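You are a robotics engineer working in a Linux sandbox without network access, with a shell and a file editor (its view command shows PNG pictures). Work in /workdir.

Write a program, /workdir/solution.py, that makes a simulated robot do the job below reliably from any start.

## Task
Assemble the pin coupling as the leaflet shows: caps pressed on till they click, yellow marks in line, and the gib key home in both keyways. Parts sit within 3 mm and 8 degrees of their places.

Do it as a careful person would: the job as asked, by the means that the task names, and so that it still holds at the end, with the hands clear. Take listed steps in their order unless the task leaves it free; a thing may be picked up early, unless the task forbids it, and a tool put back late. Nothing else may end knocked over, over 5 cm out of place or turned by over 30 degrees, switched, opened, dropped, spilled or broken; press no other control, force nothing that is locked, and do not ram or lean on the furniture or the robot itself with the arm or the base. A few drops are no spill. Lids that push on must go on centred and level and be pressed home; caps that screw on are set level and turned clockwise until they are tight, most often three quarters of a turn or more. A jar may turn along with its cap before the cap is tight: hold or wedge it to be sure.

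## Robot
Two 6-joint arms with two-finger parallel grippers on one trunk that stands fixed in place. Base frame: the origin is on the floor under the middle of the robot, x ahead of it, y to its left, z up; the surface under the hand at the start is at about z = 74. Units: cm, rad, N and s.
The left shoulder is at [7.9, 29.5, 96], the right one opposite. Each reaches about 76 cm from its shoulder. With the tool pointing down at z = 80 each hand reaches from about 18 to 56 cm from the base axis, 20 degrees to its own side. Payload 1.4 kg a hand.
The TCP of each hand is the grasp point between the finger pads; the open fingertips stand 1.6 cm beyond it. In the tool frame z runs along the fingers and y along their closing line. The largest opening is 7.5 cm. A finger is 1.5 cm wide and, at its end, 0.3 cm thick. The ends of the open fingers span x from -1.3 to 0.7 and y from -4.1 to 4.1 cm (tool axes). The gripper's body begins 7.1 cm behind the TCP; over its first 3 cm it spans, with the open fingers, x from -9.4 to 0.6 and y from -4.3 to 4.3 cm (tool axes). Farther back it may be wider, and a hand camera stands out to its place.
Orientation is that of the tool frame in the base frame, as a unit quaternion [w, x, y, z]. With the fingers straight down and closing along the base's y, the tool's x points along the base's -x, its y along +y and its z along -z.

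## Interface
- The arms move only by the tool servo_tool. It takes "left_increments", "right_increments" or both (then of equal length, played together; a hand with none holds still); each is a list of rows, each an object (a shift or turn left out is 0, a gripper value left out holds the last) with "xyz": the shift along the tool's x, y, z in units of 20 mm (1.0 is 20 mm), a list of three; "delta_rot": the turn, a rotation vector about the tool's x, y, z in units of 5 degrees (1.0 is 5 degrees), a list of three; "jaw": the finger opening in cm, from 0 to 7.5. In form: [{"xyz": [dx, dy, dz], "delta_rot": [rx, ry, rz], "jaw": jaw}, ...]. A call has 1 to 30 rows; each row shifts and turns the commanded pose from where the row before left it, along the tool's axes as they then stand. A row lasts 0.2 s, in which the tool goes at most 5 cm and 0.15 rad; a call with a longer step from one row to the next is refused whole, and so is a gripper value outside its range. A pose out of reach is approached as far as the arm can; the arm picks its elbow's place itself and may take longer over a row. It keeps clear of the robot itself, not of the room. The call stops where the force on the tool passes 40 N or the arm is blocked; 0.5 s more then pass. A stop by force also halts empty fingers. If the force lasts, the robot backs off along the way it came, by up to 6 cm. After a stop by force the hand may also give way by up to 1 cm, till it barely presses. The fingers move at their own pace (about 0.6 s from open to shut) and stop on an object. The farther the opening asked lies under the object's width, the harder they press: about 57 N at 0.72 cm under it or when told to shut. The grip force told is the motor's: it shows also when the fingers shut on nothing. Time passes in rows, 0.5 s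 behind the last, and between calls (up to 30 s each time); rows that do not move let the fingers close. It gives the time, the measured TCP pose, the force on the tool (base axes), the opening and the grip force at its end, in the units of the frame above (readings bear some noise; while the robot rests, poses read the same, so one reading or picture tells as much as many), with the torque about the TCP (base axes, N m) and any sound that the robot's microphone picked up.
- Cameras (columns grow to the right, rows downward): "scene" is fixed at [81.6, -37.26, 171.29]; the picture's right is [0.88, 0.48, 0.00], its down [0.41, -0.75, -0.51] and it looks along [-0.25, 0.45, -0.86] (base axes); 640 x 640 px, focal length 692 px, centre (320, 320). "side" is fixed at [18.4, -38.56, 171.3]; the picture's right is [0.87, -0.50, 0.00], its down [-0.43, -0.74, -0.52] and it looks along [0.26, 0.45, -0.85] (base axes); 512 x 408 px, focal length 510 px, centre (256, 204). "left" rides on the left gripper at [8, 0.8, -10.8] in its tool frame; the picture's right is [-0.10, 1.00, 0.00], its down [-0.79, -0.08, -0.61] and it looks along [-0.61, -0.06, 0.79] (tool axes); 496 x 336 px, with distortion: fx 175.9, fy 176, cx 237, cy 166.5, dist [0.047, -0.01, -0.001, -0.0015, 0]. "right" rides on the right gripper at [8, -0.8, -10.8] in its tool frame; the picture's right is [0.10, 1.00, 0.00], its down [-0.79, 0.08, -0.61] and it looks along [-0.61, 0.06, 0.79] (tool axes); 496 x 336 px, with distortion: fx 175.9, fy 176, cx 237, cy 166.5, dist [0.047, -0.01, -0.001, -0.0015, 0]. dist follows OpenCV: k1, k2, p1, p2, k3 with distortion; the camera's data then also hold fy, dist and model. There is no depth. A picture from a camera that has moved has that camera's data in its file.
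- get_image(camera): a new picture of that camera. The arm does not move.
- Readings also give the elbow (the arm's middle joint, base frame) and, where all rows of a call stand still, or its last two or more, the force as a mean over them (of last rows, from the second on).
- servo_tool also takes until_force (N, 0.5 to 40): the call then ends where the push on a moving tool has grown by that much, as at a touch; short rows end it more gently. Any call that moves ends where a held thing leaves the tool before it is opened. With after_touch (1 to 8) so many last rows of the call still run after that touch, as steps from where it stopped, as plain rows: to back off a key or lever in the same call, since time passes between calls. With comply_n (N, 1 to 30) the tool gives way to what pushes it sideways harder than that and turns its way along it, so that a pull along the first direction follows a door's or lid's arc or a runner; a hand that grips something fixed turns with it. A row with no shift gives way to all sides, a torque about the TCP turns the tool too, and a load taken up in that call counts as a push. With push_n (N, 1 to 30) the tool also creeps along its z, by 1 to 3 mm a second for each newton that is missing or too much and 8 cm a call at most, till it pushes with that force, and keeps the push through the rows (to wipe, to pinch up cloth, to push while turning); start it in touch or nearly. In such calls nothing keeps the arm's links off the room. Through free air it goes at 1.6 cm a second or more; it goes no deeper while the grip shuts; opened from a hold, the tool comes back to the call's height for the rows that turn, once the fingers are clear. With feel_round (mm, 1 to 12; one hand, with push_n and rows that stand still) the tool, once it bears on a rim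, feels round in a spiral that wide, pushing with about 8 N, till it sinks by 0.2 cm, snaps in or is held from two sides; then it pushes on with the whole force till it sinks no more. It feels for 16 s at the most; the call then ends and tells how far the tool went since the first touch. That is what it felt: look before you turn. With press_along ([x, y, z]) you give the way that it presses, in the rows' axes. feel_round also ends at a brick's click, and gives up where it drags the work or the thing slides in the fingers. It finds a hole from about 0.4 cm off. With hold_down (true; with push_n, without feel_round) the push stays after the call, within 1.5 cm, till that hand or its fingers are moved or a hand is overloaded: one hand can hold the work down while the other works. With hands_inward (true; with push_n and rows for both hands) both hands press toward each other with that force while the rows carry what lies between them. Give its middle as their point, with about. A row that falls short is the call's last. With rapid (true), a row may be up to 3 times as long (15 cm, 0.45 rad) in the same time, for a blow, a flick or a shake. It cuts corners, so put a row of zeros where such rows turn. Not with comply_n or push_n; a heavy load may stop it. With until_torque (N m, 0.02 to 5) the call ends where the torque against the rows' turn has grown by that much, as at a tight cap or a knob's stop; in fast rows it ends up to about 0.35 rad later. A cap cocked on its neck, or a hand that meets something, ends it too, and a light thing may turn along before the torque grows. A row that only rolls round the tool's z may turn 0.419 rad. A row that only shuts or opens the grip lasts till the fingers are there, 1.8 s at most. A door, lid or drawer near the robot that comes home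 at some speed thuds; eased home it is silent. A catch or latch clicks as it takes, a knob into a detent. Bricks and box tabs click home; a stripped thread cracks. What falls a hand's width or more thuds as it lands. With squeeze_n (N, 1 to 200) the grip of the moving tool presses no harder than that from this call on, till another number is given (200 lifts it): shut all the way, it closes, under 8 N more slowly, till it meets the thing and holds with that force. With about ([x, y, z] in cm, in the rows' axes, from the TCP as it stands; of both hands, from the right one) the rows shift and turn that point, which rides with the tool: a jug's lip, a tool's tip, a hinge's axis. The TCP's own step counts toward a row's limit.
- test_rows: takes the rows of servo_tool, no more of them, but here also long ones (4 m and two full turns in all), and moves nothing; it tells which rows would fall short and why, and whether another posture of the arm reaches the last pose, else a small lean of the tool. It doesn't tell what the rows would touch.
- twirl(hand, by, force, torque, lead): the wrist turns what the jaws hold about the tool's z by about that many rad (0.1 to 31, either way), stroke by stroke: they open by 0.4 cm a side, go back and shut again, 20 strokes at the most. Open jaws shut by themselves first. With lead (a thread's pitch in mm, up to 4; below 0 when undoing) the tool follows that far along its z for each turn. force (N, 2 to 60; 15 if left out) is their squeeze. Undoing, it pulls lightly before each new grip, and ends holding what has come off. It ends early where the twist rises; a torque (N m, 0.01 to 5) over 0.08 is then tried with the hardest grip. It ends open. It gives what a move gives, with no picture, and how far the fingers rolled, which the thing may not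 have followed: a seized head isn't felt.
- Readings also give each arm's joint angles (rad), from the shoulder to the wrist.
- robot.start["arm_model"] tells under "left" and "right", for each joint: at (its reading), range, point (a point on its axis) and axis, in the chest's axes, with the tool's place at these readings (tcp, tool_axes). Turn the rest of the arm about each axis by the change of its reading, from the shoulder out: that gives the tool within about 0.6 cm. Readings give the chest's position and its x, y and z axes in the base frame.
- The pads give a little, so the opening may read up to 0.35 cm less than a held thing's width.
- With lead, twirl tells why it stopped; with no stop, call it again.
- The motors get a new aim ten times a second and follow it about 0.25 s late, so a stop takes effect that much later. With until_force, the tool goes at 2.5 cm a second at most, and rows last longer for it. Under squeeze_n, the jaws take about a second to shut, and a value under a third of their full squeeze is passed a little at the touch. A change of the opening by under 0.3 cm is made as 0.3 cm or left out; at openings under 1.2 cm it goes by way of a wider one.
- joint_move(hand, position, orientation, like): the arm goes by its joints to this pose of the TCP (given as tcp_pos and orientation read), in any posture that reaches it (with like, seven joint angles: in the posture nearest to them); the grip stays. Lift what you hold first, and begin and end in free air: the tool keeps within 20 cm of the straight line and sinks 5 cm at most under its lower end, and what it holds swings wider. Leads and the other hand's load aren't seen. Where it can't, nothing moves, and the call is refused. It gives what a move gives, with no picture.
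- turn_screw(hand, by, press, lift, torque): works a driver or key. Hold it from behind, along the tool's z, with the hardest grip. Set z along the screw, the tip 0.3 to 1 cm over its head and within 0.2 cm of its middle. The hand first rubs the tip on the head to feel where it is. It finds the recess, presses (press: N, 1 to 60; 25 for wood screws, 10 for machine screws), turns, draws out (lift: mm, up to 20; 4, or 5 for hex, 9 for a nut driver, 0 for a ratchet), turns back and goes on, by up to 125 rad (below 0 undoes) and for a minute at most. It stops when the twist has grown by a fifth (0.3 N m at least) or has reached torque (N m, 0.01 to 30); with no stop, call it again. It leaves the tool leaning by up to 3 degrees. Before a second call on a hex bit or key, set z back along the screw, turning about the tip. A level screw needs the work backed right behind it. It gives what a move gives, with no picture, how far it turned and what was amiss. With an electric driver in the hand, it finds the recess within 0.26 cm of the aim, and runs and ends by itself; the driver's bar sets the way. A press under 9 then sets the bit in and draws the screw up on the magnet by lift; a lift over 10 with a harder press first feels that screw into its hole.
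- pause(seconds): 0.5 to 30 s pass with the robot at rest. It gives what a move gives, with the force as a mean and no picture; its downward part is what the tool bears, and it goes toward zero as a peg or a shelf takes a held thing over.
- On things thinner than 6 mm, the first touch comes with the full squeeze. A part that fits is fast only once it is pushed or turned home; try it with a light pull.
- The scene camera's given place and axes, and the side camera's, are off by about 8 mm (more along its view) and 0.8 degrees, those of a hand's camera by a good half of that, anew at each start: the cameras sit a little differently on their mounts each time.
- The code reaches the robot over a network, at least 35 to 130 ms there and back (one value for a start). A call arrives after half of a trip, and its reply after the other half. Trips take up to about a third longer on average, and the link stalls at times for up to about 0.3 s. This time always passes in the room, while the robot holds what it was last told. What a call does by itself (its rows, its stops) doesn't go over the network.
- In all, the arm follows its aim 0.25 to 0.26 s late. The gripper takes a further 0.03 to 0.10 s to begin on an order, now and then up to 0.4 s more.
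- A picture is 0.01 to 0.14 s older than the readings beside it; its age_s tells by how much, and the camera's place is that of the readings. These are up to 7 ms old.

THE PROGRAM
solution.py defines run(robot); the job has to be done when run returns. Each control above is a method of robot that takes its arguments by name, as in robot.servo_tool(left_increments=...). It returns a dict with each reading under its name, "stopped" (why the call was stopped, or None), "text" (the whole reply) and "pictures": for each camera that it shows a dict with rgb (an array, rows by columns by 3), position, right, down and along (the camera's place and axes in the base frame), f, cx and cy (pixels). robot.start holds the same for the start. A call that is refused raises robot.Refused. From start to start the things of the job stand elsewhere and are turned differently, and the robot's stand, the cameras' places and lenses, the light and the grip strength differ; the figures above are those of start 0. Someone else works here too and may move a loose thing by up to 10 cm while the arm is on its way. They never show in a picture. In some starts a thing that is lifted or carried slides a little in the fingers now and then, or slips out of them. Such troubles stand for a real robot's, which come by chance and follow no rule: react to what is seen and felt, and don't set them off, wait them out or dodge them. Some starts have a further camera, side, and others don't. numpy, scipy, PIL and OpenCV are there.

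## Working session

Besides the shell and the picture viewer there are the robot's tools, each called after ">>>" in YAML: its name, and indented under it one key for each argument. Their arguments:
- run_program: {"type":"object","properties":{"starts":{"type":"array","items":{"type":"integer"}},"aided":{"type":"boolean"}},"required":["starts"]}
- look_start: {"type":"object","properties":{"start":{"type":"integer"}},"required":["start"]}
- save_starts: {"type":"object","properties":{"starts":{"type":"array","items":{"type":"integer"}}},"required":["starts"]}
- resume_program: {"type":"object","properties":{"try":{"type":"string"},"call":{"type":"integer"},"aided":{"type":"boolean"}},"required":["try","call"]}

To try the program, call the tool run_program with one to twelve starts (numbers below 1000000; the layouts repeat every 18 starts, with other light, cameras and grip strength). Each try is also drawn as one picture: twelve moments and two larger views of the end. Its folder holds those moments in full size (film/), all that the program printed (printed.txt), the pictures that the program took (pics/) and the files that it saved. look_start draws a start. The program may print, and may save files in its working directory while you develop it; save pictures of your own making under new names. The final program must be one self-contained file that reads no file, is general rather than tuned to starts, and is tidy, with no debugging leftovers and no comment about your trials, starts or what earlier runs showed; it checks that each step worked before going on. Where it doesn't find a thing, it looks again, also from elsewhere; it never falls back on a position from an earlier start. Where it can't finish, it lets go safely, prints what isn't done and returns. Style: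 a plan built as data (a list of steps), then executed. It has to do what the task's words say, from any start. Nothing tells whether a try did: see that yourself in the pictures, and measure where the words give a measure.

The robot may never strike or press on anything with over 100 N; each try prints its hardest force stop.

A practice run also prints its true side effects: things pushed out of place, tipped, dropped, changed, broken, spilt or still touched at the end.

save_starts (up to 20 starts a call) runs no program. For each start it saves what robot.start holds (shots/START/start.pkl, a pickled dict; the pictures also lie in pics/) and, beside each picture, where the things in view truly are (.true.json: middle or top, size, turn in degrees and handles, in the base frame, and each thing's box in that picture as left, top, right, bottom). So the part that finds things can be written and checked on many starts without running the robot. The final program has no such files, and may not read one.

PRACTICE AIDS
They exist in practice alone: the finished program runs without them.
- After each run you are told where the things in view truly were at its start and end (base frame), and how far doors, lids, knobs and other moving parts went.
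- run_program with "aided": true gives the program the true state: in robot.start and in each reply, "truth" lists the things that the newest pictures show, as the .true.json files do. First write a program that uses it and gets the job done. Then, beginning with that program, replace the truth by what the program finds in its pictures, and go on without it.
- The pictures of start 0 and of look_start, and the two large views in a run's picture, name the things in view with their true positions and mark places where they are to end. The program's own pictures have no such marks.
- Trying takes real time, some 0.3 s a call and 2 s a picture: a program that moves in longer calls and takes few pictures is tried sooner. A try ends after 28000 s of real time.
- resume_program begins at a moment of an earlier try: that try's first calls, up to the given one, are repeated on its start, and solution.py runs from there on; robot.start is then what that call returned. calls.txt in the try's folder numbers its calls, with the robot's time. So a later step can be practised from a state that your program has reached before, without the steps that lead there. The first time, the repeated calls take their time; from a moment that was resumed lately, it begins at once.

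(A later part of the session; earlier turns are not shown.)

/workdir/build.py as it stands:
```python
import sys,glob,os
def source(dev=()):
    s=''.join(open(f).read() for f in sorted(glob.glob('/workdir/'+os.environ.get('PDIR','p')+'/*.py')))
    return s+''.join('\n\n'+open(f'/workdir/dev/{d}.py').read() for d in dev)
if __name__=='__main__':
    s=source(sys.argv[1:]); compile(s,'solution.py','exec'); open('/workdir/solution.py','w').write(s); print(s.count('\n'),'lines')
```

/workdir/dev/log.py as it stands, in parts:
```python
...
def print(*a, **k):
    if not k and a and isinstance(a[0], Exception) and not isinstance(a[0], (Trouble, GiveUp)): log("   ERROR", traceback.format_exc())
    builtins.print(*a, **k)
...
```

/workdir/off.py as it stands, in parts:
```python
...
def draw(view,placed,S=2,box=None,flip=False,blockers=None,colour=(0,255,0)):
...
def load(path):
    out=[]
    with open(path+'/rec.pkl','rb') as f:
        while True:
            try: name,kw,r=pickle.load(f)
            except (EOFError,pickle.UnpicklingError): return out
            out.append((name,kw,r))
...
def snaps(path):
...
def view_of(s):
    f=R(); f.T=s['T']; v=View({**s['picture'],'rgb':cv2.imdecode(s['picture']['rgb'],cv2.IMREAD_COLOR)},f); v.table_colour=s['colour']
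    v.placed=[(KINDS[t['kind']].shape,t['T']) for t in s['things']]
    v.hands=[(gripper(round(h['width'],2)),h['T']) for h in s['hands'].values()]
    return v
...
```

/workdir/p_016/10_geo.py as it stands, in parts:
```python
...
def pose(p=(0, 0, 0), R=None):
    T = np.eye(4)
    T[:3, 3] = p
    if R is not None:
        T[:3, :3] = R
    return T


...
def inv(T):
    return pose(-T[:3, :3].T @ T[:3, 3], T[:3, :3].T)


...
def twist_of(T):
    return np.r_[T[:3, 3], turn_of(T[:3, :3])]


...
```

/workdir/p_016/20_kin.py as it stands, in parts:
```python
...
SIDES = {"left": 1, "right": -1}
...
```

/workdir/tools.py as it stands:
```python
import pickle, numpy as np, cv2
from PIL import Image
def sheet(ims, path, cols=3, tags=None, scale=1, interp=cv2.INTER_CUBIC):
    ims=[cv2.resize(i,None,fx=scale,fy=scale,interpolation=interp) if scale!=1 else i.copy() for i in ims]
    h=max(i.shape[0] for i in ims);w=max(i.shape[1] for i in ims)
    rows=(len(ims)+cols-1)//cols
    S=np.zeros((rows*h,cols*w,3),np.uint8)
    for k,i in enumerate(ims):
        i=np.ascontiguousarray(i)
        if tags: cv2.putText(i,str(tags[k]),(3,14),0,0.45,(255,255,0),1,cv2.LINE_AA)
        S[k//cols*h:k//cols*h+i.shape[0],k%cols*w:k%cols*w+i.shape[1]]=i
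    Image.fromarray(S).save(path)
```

View /workdir/v/a.png

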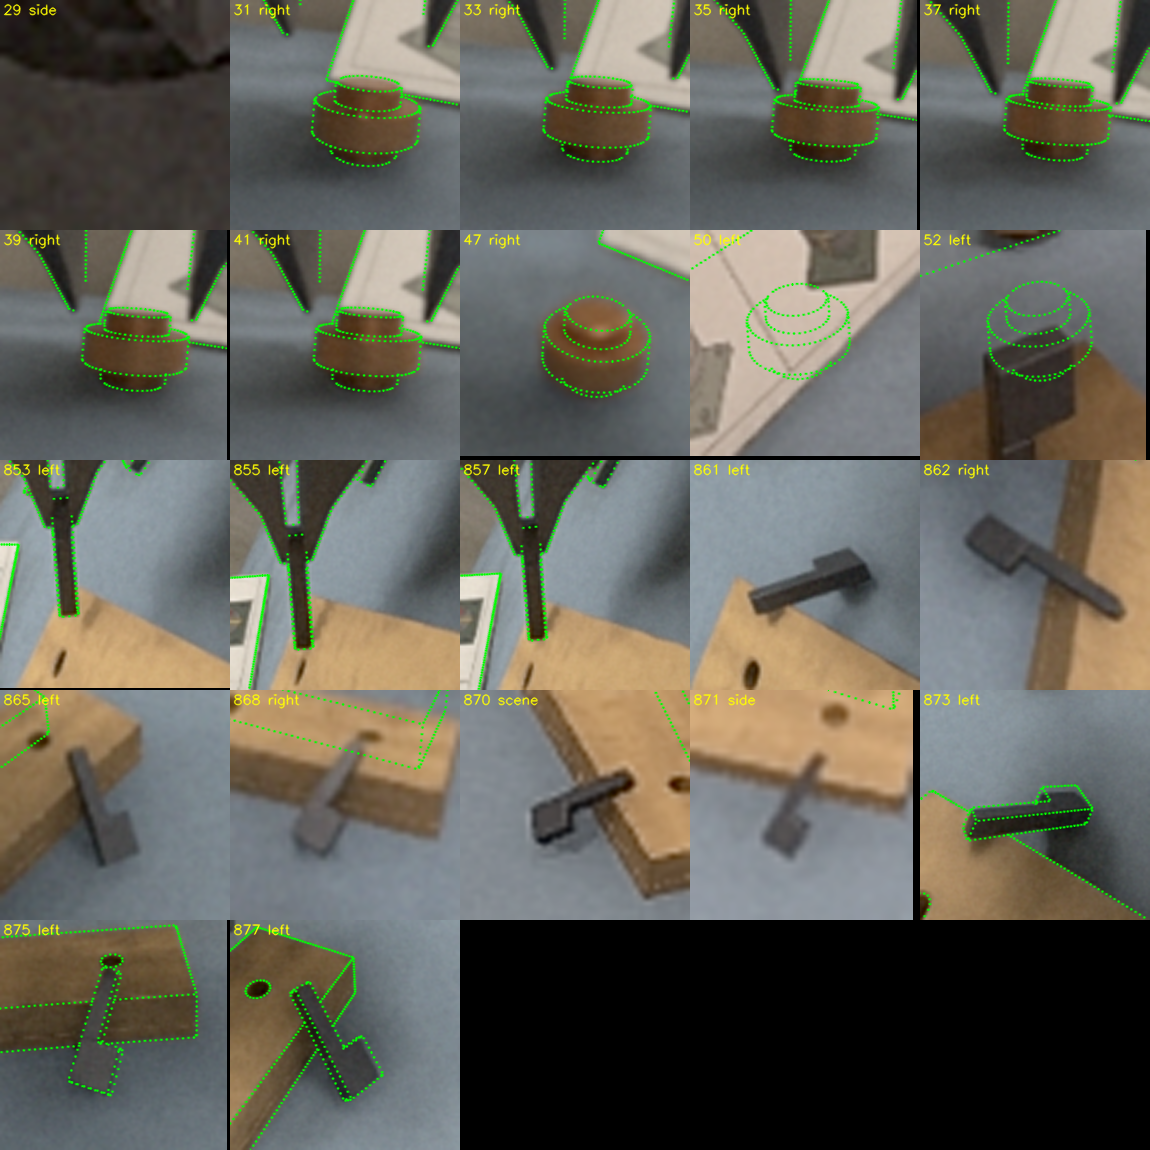

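```bash
cd /workdir; cat > t106.py <<'EOF'
"full pictures with outlines: RUN n..."
from off import *
SN={s['n']:s for s in snaps('runs/'+sys.argv[1])}; ims=[]
for n in map(int,sys.argv[2:]):
    s=SN[n]; v=view_of(s); ims.append(cv2.resize(draw(v,v.placed+v.hands,1.25,None,flip=s['camera'] in SIDES),(620,420)))
    h=s['hands'].get(s['camera']); print(n,s['camera'],'cam',s['T'][:3,3],'q',h and h['q'],[(t['kind'][:6],round(float(t['fit'][1]),2),round(float(t['fit'][2]))) for t in s['things'] if t['fit']])
while len(ims)%2: ims.append(ims[0]*0)
cv2.imwrite('v/a.png',np.vstack([np.hstack(ims[i:i+2]) for i in range(0,len(ims),2)])[...,::-1])
EOF
python3 t106.py 016_start111 41 47 50 52; cat t98.py | head -20; python3 t98.py 111:30:52 | cut -c1-230
```

```text
41 right cam [53.07 -3.38 77.62] q [ 0.53  1.34  0.68  0.23 -0.2  -0.16] [('key ra', 0.91, 1), ('centri', 0.51, 1)]
47 right cam [49.36 -8.74 87.6 ] q [0.49 1.02 0.92 0.48 0.03 0.02] [('washer', 0.95, 2), ('key ra', 0.91, 1)]
50 left cam [56.65 19.27 87.39] q [-0.29  1.14  0.68  0.84 -0.47 -0.61] []
52 left cam [49.58 11.87 87.7 ] q [-0.43  0.9   1.14  0.42 -0.08 -0.09] []
from off import *
for spec in sys.argv[1:]:
    run,a,b=spec.split(':'); rec=load('runs/016_start'+run)
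    for i in range(int(a),int(b)):
        name,kw,r=rec[i]
        if name=='servo_tool':
            h='left' if 'left_increments' in kw else 'right'
            print(run,i,len(kw[h+'_increments']),{k:v for k,v in kw.items() if 'incr' not in k},kw[h+'_increments'][0].get('jaw'),np.round(r[h+'_tcp_pos'],2),r[h+'_grip_width'],r[h+'_ft_force'],str(r['stopped'])[:40])
111 30 18 {} 4.0 [66.03  2.61 78.96] 4.0 [0.3, -0.4, 0.7] None
111 32 1 {} 3.4 [66.27  1.8  78.02] 3.39 [1.2, 1.3, 0.3] None
111 34 2 {'until_force': 14.0} None [66.22  2.26 77.46] 3.39 [4.9, 2.9, -0.9] None
111 36 1 {'until_force': 14.0} None [65.94  2.55 77.29] 3.39 [3.3, 1.1, -0.6] None
111 38 1 {'until_force': 14.0} None [66.36  2.46 77.54] 3.39 [-5.4, -3.3, 1.3] None
111 40 1 {'until_force': 14.0} None [66.4   2.34 77.59] 3.39 [1.6, 1.1, 0.2] None
111 42 1 {'until_force': 14.0} None [66.19  2.14 77.04] 3.39 [5.2, 1.6, -1.4] None
111 43 1 {'squeeze_n': 200} 0.0 [66.17  2.16 77.03] 3.02 [-0.1, 0.3, 0.0] None
111 44 1 {} 3.4 [66.29  2.24 77.24] 3.42 [-2.6, -2.2, 0.7] None
111 45 3 {} None [66.46  2.31 79.24] 3.42 [5.3, 3.3, -1.6] None
111 46 6 {} 7.5 [60.59 -0.08 84.79] 7.42 [-3.3, -2.0, -0.8] None
111 48 15 {} None [ 33.14 -32.36  98.69] 7.42 [0.7, 1.1, -0.4] None
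111 49 14 {} 7.5 [62.07  8.09 83.96] 7.5 [-1.7, 0.0, -0.6] None
111 51 6 {} 7.5 [60.35  4.98 84.37] 7.5 [-3.8, 1.4, -1.6] None
```

View /workdir/v/a.png

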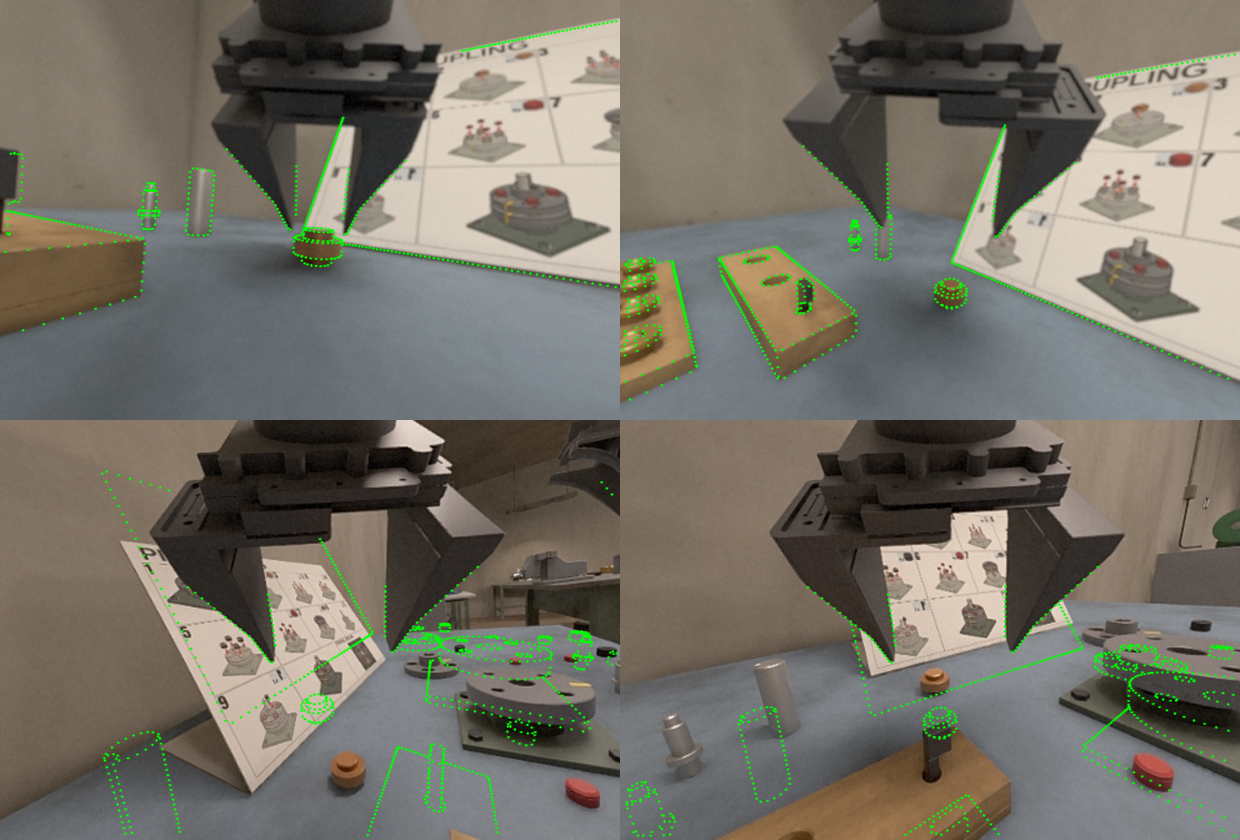

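```bash
cd /workdir; cat > t107.py <<'EOF'
from off import *
run,a,b,cam=sys.argv[1],int(sys.argv[2]),int(sys.argv[3]),sys.argv[4]
rec=load('runs/'+run)
for s in snaps('runs/'+run):
    if a<=s['n']<=b and s['camera']==cam:
        h=s['hands'][cam]; p=s['picture']; C=pose(p['position'],np.c_[p['right'],p['down'],p['along']]); d=twist_of(inv(C)@s['T'])
        print(s['n'],'q',h['q'],'dq',np.degrees(h['true_q']-h['q']).round(1),'cam-told',d[:3].round(1),np.degrees(d[3:]).round(1),'fits',sum(bool(t['fit']) for t in s['things']),'age',p.get('age_s'))
EOF
python3 t107.py 016_start111 0 80 left; python3 - <<'EOF'
from off import *
rec=load('runs/016_start111')
for i in (48,49,50,51,52):
    n,kw,r=rec[i]; print(i,n,{k:r[k] for k in r if k.startswith('left_') and k[5:] in('joint angles','tcp_pos','orientation')}, r.get('text','')[-200:] if n=='servo_tool' else '')
EOF
sed -n '/^class Hand/,/^def arm_balls/p' p/60_belief.py | head -75; sed -n 1,55p p/20_kin.py
```

```text
3 q [-0.75  0.66  1.29  0.74 -0.01 -0.  ] dq [ 0.2  0.6 -0.6 -3.4  0.8 -0.2] cam-told [-0.3 -0.1  0. ] [-3.6  1.4  0.9] fits 2 age 0.023
5 q [-0.42  0.58  1.38  0.71  0.    0.02] dq [ 0.   0.6 -0.6 -3.5  1.  -0.1] cam-told [-0.  -0.2 -0.1] [-3.8  1.4  0.9] fits 2 age 0.04
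7 q [-0.05  0.62  1.33  0.86 -0.01  0.03] dq [ 0.   0.6 -0.6 -3.5  0.9 -0.1] cam-told [ 0.5 -0.5 -0.2] [-3.9  1.4  0.8] fits 0 age 0.042
9 q [-0.07  0.02  2.14  0.65 -0.    0.03] dq [ 0.3  0.3 -0.4 -3.7  0.7 -0.1] cam-told [ 0.5 -0.3 -0.3] [-4.2  1.4  0.7] fits 2 age 0.042
11 q [-0.59  0.17  1.98  0.68  0.01  0.04] dq [ 0.2  0.3 -0.2 -3.7  0.7 -0.1] cam-told [-0.3 -0.2 -0.1] [-3.9  1.4  0.8] fits 2 age 0.038
13 q [-0.87  0.09  2.08  0.81 -0.01  0.04] dq [ 0.2  0.1  0.1 -3.7  0.9  0.2] cam-told [-0.6 -0.3  0.1] [-3.9  1.6  0.5] fits 2 age 0.025
50 q [-0.29  1.14  0.68  0.84 -0.47 -0.61] dq [-0.5  0.7  0.1 -4.   1.1  0.4] cam-told [-0.   0.3  0.5] [-2.2  1.6  3.2] fits 0 age 0.037
52 q [-0.43  0.9   1.14  0.42 -0.08 -0.09] dq [-0.5  0.6  0.1 -3.9  1.   0.4] cam-told [-0.5 -0.   0.2] [-3.3  1.3  1.2] fits 0 age 0.046
54 q [-0.76  0.64  1.27  0.76 -0.    0.02] dq [-0.5  0.4  0.1 -3.7  1.   0.4] cam-told [-0.7  0.   0.4] [-3.5  1.1  1. ] fits 5 age 0.031
56 q [-0.42  0.58  1.39  0.7   0.01  0.02] dq [-0.6  0.4  0.1 -3.9  1.   0.4] cam-told [-0.5 -0.1  0.2] [-3.6  1.1  0.9] fits 7 age 0.051
58 q [-0.05  0.62  1.34  0.86 -0.01  0.02] dq [-0.7  0.3  0.  -4.   0.9  0.5] cam-told [-0.1 -0.3  0.1] [-4.   1.   0.9] fits 6 age 0.047
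60 q [-0.08  0.02  2.14  0.66  0.    0.04] dq [-0.4  0.2  0.2 -4.   0.8  0.4] cam-told [ 0.1 -0.3 -0. ] [-4.   1.1  0.6] fits 8 age 0.033
62 q [-0.58  0.16  1.98  0.68 -0.    0.02] dq [-0.5  0.2  0.3 -4.1  1.1  0.5] cam-told [-0.5 -0.2  0.2] [-4.   1.3  0.9] fits 10 age 0.039
64 q [-0.87  0.1   2.06  0.83 -0.01  0.03] dq [-0.6  0.1  0.5 -4.2  1.3  0.5] cam-told [-0.7 -0.2  0.4] [-3.9  1.5  1.2] fits 7 age 0.022
48 servo_tool {'left_tcp_pos': [33.03, 32.38, 98.83], 'left_orientation': [0.056, -0.049, 0.997, -0.003], 'left_joint angles': [-0.096, 0.061, 0.0, 1.716, 1.251, 1.559, 0.003]} ]
right_elbow: [8.3, -30.2, 122.39]
right joints allow a turn about the tool's z of: [2.094, -2.094]
chest position: [-0.02, 0.01, 96.0]
chest axes: [[1.0, 0.0, 0.0], [0.0, 1.0, 0.0], [0.0, 0.0, 1.0]]
49 servo_tool {'left_tcp_pos': [62.07, 8.09, 83.96], 'left_orientation': [0.268, 0.464, 0.824, -0.187], 'left_joint angles': [0.284, 1.265, 0.0, 0.45, 0.942, 1.094, -0.623]} .009]
right_elbow: [8.3, -30.2, 122.39]
left joints allow a turn about the tool's z of: [1.396, 0.0]
chest position: [-0.02, 0.01, 96.0]
chest axes: [[1.0, 0.0, 0.0], [0.0, 1.0, 0.0], [0.0, 0.0, 1.0]]
50 get_image {} 
51 servo_tool {'left_tcp_pos': [60.35, 4.98, 84.37], 'left_orientation': [0.319, 0.252, 0.909, -0.093], 'left_joint angles': [0.414, 0.96, 0.0, 1.063, 0.447, 1.482, -0.094]} 09]
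right_elbow: [8.3, -30.2, 122.39]
left joints allow a turn about the tool's z of: [1.92, -2.094]
chest position: [-0.02, 0.01, 96.0]
chest axes: [[1.0, 0.0, 0.0], [0.0, 1.0, 0.0], [0.0, 0.0, 1.0]]
52 get_image {} 
class Hand(Frame):
    """The true tool frame of one arm. Its errors: a shift, 6 joint offsets, 4 sags and 6 passing joint errors."""

    def __init__(self, belief, name, reply):
        sizes = np.diag(np.r_[0.25, 0.3, 0.2, OFFSETS, np.radians([0.5] * 4), DRIFT])
        sizes[:3, 3:9] = SHIFT_RATES * OFFSETS
        super().__init__(belief, None, sizes @ sizes.T)
        self.name, self.side = name, SIDES[name]
        self.errors, self.play, self.lag = np.r_[SHIFT, np.zeros(6), SAGS, np.zeros(6)], np.zeros(6), np.zeros(6)
        self.held, self.hold, self.finger_looks = None, None, 0
        self.read(reply)
        self.idle = self.force     # what the force reads while nothing pushes on the hand
        self.camera = Frame(belief, mount_of(self.side), spread_of(0.3, 0.3, 0.7, 0.45, 0.45, 0.45), self)

    def read(self, reply):
        w, x, y, z = reply[self.name + "_orientation"]
        self.told = pose(reply[self.name + "_tcp_pos"], Rotation.from_quat([x, y, z, w]).as_matrix())
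        self.width, self.force = reply[self.name + "_grip_width"], np.array(reply[self.name + "_ft_force"])
        self.correct(0.0)
        self.shares = self.shares_at(self.q)
        self.belief.stamp += 1

    def correct(self, errors):
        self.errors = self.errors + errors
        self.q = angles_of(self.side, shifted(self.told, self.errors[:3]))     # of the motors

    def shares_at(self, q):
        """How each of the arm's errors adds to each joint's angle."""
        tool, places, axes = chain(self.side, q)
        rates = sag_rates(places, axes, tool, self.held.kind.mass if self.held else 0.0)
        return np.c_[np.zeros((6, 3)), np.eye(6), np.eye(6)[:, 1:5] * rates, np.eye(6)]

    @property
    def true_q(self):
        return self.q + self.shares @ self.errors - self.play

    def locate(self):
        tool, self.places, self.axes = chain(self.side, self.true_q)
        return tool

    def rates(self):
        self.locate()
        J = np.zeros((6, len(self.belief.P)))
        J[:, self.at] = np.r_[np.cross(self.places, self.axes).T, self.axes.T] @ self.shares
        J[:3, self.at[:3]] = np.eye(3)
        return J

    def stir(self, travel, strain=1.0):
        """After a move in which the joints went that far, the passing errors are known less well."""
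        keep = 0.97 * math.exp(-norm(travel) / 0.6)
        self.errors[-6:] *= keep
        self.belief.loosen(self.at[-6:], np.diag((1 - keep ** 2) * DRIFT ** 2 + (strain * JITTER) ** 2), keep)
        self.belief.stamp += 1

    def reading_for(self, q):
        """Where the motors stand, but for their play, when the joints truly stand at q."""
        return q - self.shares_at(q - self.shares @ self.errors) @ self.errors

    def leeway_at(self, q):
        """How far the joints and their motors are from their limits when the joints truly stand at q."""
        return min(leeway(q - self.shares @ self.errors), (HIGH - q).min() + 0.03, (q - LOW).min() + 0.03)

    @property
    def shape(self):
        return gripper(round(self.width, 2))

    def grips(self, hold):
        return 0.7 * hold.width - 0.2 < self.width < hold.width + 0.3

    def balls(self, q=None):
        """The balls round the arm at true joint angles, and round where its motors then put it."""
        q = self.true_q if q is None else q
        return np.array([arm_balls(self.side, q), arm_balls(self.side, q - self.shares @ self.errors)])

    def allow_slip(self, shift, angle, along_sight=0.0):


# ---------------------------------------------------------------- the arms' geometry

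SIDES = {"left": 1, "right": -1}
LINKS = (((6, 0, 96), Z, 0), ((2, 0, 0), Y, 0), ((0, 0, 26.4), Y, -math.pi / 2),
         ((24.5, 0, 6), Y, -math.pi / 2), ((0, 0, -7.4), X, 0), ((0, 0, 0), Z, 0))
UPPER_ARM, FOREARM, FOREARM_BEND = 26.4, math.hypot(24.5, 6), math.atan2(6, 24.5)
WRIST_TO_TCP = np.array([4.4, 0, 16.63])
WRIST_MOTOR = 7.0     # how far it stands out along the fifth joint's axis
LOW = np.array([-2.58, -1.53, -3.0, -1.53, -1.53, -2.05])
HIGH = np.array([2.58, 2.05, 3.05, 1.53, 1.53, 2.05])
DOWN = np.diag([-1.0, 1.0, -1.0])


def root_of(side):
    return np.array([6.0, 30.0 * side, 96.0])


def chain(side, q):
    """The tool's pose at the joint angles q, and each joint's place and axis."""
    p, R, places, axes = 30.0 * side * Y, np.eye(3), [], []
    for (link, axis, zero), angle in zip(LINKS, q):
        p = p + R @ link
        R = R @ turn(axis * (angle + zero))
        places.append(p)
        axes.append(R @ axis)
    return pose(p + R @ DOWN @ WRIST_TO_TCP, R @ DOWN), np.array(places), np.array(axes)


def angles_of(side, T):
    """The joint angles for a tool pose. Beyond the arm's length the elbow comes out bent backward."""
    wrist = T[:3, 3] - T[:3, :3] @ WRIST_TO_TCP - root_of(side)
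    swing = azimuth(wrist)
    M = turn(-swing * Z) @ T[:3, :3] @ DOWN
    pitch = math.atan2(M[0, 2], M[2, 2])
    u, v = math.hypot(*wrist[:2]) - 2 + 7.4 * math.sin(pitch), wrist[2] + 7.4 * math.cos(pitch)
    c = (u * u + v * v - UPPER_ARM ** 2 - FOREARM ** 2) / (2 * UPPER_ARM * FOREARM)
    bend = math.acos(max(c, -1)) if c <= 1 else -math.acosh(c)
    shoulder = math.atan2(u, v) - math.atan2(FOREARM * math.sin(bend), UPPER_ARM + FOREARM * math.cos(bend))
    elbow = bend + FOREARM_BEND
    return np.array([swing, shoulder, elbow, pitch - shoulder - elbow + math.pi,
                     -math.asin(np.clip(M[1, 2], -1, 1)), math.atan2(M[1, 0], M[1, 1])])


def leeway(q):
    """How far the joints are from their limits; the elbow counts by the turn of the hand that it could make up for."""
    return min((q - LOW).min(), (HIGH - q).min(), 0.3 * (q[2] - FOREARM_BEND - 0.2))


def attitude(heading, tilt):
    """The fingers point down and, by tilt, toward the heading; they close on a level line across it."""
    return turn(heading * Z) @ turn(-tilt * Y) @ DOWN
```

```bash
cd /workdir && wc -l p/*.py && ls runs | tail -20
```

```text
    20 p/00_head.py
   101 p/10_geo.py
    73 p/20_kin.py
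   198 p/30_shape.py
   199 p/40_parts.py
   263 p/50_view.py
   231 p/60_belief.py
   154 p/70_scene.py
   451 p/72_search.py
   127 p/74_room.py
   241 p/76_grips.py
   150 p/80_motion.py
   187 p/84_lookout.py
   328 p/88_work.py
    55 p/90_plan.py
  2778 total
015_start91
015_start92
015_start93
015_start94
015_start95
015_start96
015_start98
015_start99
016_start108
016_start109
016_start110
016_start111
016_start112
016_start113
016_start114
016_start115
016_start116
016_start118
016_start120
016_start123
```

```bash
cd /workdir && cat p/84_lookout.py
```

```text
# ---------------------------------------------------------------- looking round

SURVEY = ((0, 0), (10, 18), (8, 40), (-8, 40), (-10, 20), (-24, 18))     # from the lower half, to each hand's own side
WIDE = ((50, 27), (42, 30), (60, 25), (35, 34), (70, 24))     # a camera's dip in degrees and its distance
CLOSE = ((50, 16), (40, 18), (60, 17), (45, 21), (72, 18), (60, 23), (32, 24))
CAMERA_DIP = rad(52.4)     # of a hand's camera with the fingers straight down
SURE_RATE = 0.55
LEAST_EXPOSURE = 0.4     # of a part in a picture that is to tell whether it is there


def way_of(bearing, dip):
    return np.array([math.cos(bearing) * math.cos(dip), math.sin(bearing) * math.cos(dip), -math.sin(dip)])


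def looking_at(hand, point, bearing, dip, distance, over, aside):
    """The tool's pose whose camera sees a point along a bearing and dip, that far off the line to the fingers."""
    R = attitude(bearing + aside, CAMERA_DIP + over - dip)
    return pose(point - distance * way_of(bearing, dip) - R @ hand.camera.local[:3, 3], R)


def viewpoint(room, hand, point, bearing, ways):
    """A free pose from which a hand's camera sees a point along a bearing, or None."""
    for aside, (dip, distance) in product(np.radians([0, 30, -30]), ways):
        T = looking_at(hand, point, bearing, rad(dip), distance, rad(20), aside)
        if hand.leeway_at(angles_of(hand.side, T)) > 0.08 and room.hand_gap(T, 7.5) > 2:
            return T
    return None


class Lookout:
    """Takes the cameras to where they see what is needed."""

    def __init__(self, scene, motion):
        self.scene, self.motion = scene, motion
        self.fixed = [name for name in scene.cameras if name not in scene.hands]

    def first_look(self):
        pictures = self.scene.robot.start["pictures"]
        views = [self.scene.picture(name, pictures[name]) for name in self.fixed + list(self.scene.hands) if name in pictures]
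        Search(self.scene, views).find([BASE, UPPER], 2, 9)

    def go(self, hand, T):
        """Takes an empty hand to a viewpoint. Returns whether it got there."""
        if T is None or hand.held:
            return False
        try:
            self.motion.travel(hand, T, jaw=7.5)
        except Trouble:
            return False
        return True

    @contextmanager
    def album(self):
        """A list for pictures that are kept for a while."""
        kept = []
        try:
            yield kept
        finally:
            for view in kept:
                self.scene.belief.drop(view.frame)

    def search(self, stops, swing=0.0):
        """Looks at some points, each with a hand, and brings the scene up to date."""
        scene = self.scene
        with self.album() as kept:
            kept += [scene.look(name, keep=True) for name in scene.hands if scene.lost]
            scene.lost.clear()
            for hand, point in stops:
                if self.go(hand, viewpoint(Room(scene), hand, point, azimuth(point - root_of(hand.side)) + swing, WIDE)):
                    kept.append(scene.look(hand.name, *scene.near(point, 15), keep=True))
            self.motion.park_both()
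            Search(scene, [scene.look(name, *scene.things) for name in self.fixed] + kept).find_all()

    def survey(self, swing=0.0):
        x, y = self.scene.all(BASE)[0].T[:2, 3] if self.scene.all(BASE) else (50, 0)
        self.search([(hand, np.array([x + dx, y + dy * hand.side, TABLE + 2]))
                     for hand in self.scene.hands.values() for dx, dy in SURVEY], swing)

    def seek_lost(self):
        if self.scene.lost:
            self.search(list(product(self.scene.hands.values(), self.scene.lost)))

    def confirm(self, hand, thing, doubt=0.0):
        """Looks at a part that a hand has come to, and at what stands round it; all may be off by some doubt."""
        scene = self.scene
        near = [other for other in scene.near(thing.middle, 9) if other.state == "loose"]
        for other in near + scene.racks_under(thing):
            if not other.parent:
                other.loosen(level_spread(other.T, doubt, (20 if other.kind is KEY else 4) * doubt, 0, 0.1 * doubt))
        view = scene.look(hand.name, thing, *near)
        rate = view.seen[thing].rate if thing in view.seen else 0.0
        shows = thing.kind.shape.exposure(thing.T, view.eye, scene.placed(thing)) > LEAST_EXPOSURE
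        if shows and rate < SURE_RATE and ((not rate and is_upright(thing.T)) or Search(scene, [view], thing).worth()[0] < GOOD_MERIT):
            scene.lose(thing)
            raise Trouble(f"the {thing.kind.name} isn't where it was")
        return view

    def circle(self, thing, point, *bearings):
        """Brings a camera close to a point of a part again and again, along bearings as new as can be. Yields its hand."""
        room, others, taken, places = Room(self.scene), self.scene.placed(thing), list(bearings), []
        for bearing in np.radians(np.arange(0, 360, 30)):
            ways = sorted(CLOSE, key=lambda way: -round(4 * thing.kind.shape.exposure(thing.T, point - way[1] * way_of(bearing, rad(way[0])), others)))
            poses = [(hand, viewpoint(room, hand, point, bearing, ways)) for hand in self.scene.hands.values()]
            places += [(hand, bearing, T, thing.kind.shape.exposure(thing.T, (T @ hand.camera.local)[:3, 3], others))
                       for hand, T in poses if T is not None]

        def worth(place):
            hand, bearing, T, exposure = place
            return exposure * (0.2 + min([1.8] + [abs(wrap(bearing - other)) for other in taken])) - 0.01 * norm((T - hand.T)[:3, 3])

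        while places:
            places.sort(key=worth)
            hand, bearing, T, _ = places.pop()
            if self.go(hand, T):
                taken.append(bearing)
                yield hand

    def inspect(self, thing):
        """Looks closely at a part from three sides and finds anew what it is and how it rests, if it is there."""
        scene, point, found = self.scene, thing.middle, thing
        with self.album() as kept:
            kept += [scene.look(hand.name, keep=True) for hand in islice(self.circle(thing, point), 3)]
            if kept:
                scene.forget(thing)
                kinds = [kind for kind in scene.lacks(PARTS) if kind.colour in thing.kind.shows]
                search = Search(scene, kept)
                found = search.explain(kept[0], kept[0].pixels(search.centred(thing.kind, point)), kinds)
        if found:
            found.checked = True
        else:
            scene.empty.append(point)
        scene.weed()

    def check(self, kind):
        """Inspects the parts of a kind of which it isn't sure how they rest, the likeliest first."""
        while True:
            things = [thing for thing in self.scene.all(kind) if thing.state == "loose" and not thing.checked]
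            if not things:
                return
            self.inspect(max(things, key=lambda thing: thing.merit))

    def find_keyway(self, shaft):
        """Looks at a standing shaft from several sides until its keyway shows clearly."""
        scores = np.zeros(len(TURNS))
        for hand in islice(self.circle(shaft, carry(shaft.T, (0, 0, 5.5))), 5):
            view = self.confirm(hand, shaft, 0.5)
            scores += keyway_scores(view, shaft, self.scene.blockers(view, SHAFT.shape, shaft.T, shaft))
            if scores.max() > scores[abs(wrap(TURNS - TURNS[scores.argmax()])) > rad(25)].max() + 6:
                break
        off = wrap(TURNS[scores.argmax()] - azimuth(shaft.T[:3, 0]))
        if not shaft.turn_known or abs(off) > rad(12):
            shaft.rebase(spun(off))
            shaft.loosen(spread_of(0, 0, 0, 0, 0, 5))
        shaft.turn_known = True

    def watch(self, hand, tool, then):
        """Brings the other hand's camera to where it sees the held part from another side, with the tool at a pose."""
        other, room, part = self.motion.other(hand), Room(self.scene), hand.held
        P, balls = tool @ part.local, balls_at(hand, hand.T, tool, then)
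        point = carry(P, part.kind.shape.middle)
        ray = unit(point - (tool @ hand.camera.local)[:3, 3])
        blockers = [(hand.shape, tool), (arm_shape(hand.side, angles_of(hand.side, tool)), pose())] + self.scene.placed(part)

        def worth(eye):
            return part.kind.shape.exposure(P, eye, blockers) * (1.05 - (unit(point - eye) @ ray) ** 2)

        ways = [(worth(point - 22 * way_of(bearing, dip)), bearing, dip)
                for bearing in np.radians(np.arange(0, 360, 15)) for dip in np.radians([20, 32, 45, 60])]
        options = sorted([(score / distance, bearing, dip, distance) for score, bearing, dip in ways
                          for distance in (17, 20, 24, 29, 35)], reverse=True)
        eye, (right, down, along) = other.camera.T[:3, 3], carry(inv(other.camera.T), point)
        blockers.append((other.shape, other.T))
        present = (abs(right) < along and -0.7 * along < down < 0.2 * along) * worth(eye) / norm(point - eye)
        for score, bearing, dip, distance in options:
            if 0.7 * score <= present:
                return
            for over, aside in np.radians([(12, 35), (12, -35), (24, 0), (24, 25), (24, -25), (0, 42), (0, -42)]):
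                T = looking_at(other, point, bearing, dip, distance, over, aside)
                if (other.leeway_at(angles_of(other.side, T)) > 0.08 and balls_gap(balls_at(other, T), balls) > ARM_GAP + 1
                        and fingertips(T) > SAFE_HEIGHT - 1 and room.hand_gap(T, other.width) > TRAVEL_GAP):
                    way = find_way(room, other, hand, T, other.width)
                    if way:
                        self.motion.play(other, way)
                        return
                    break
```

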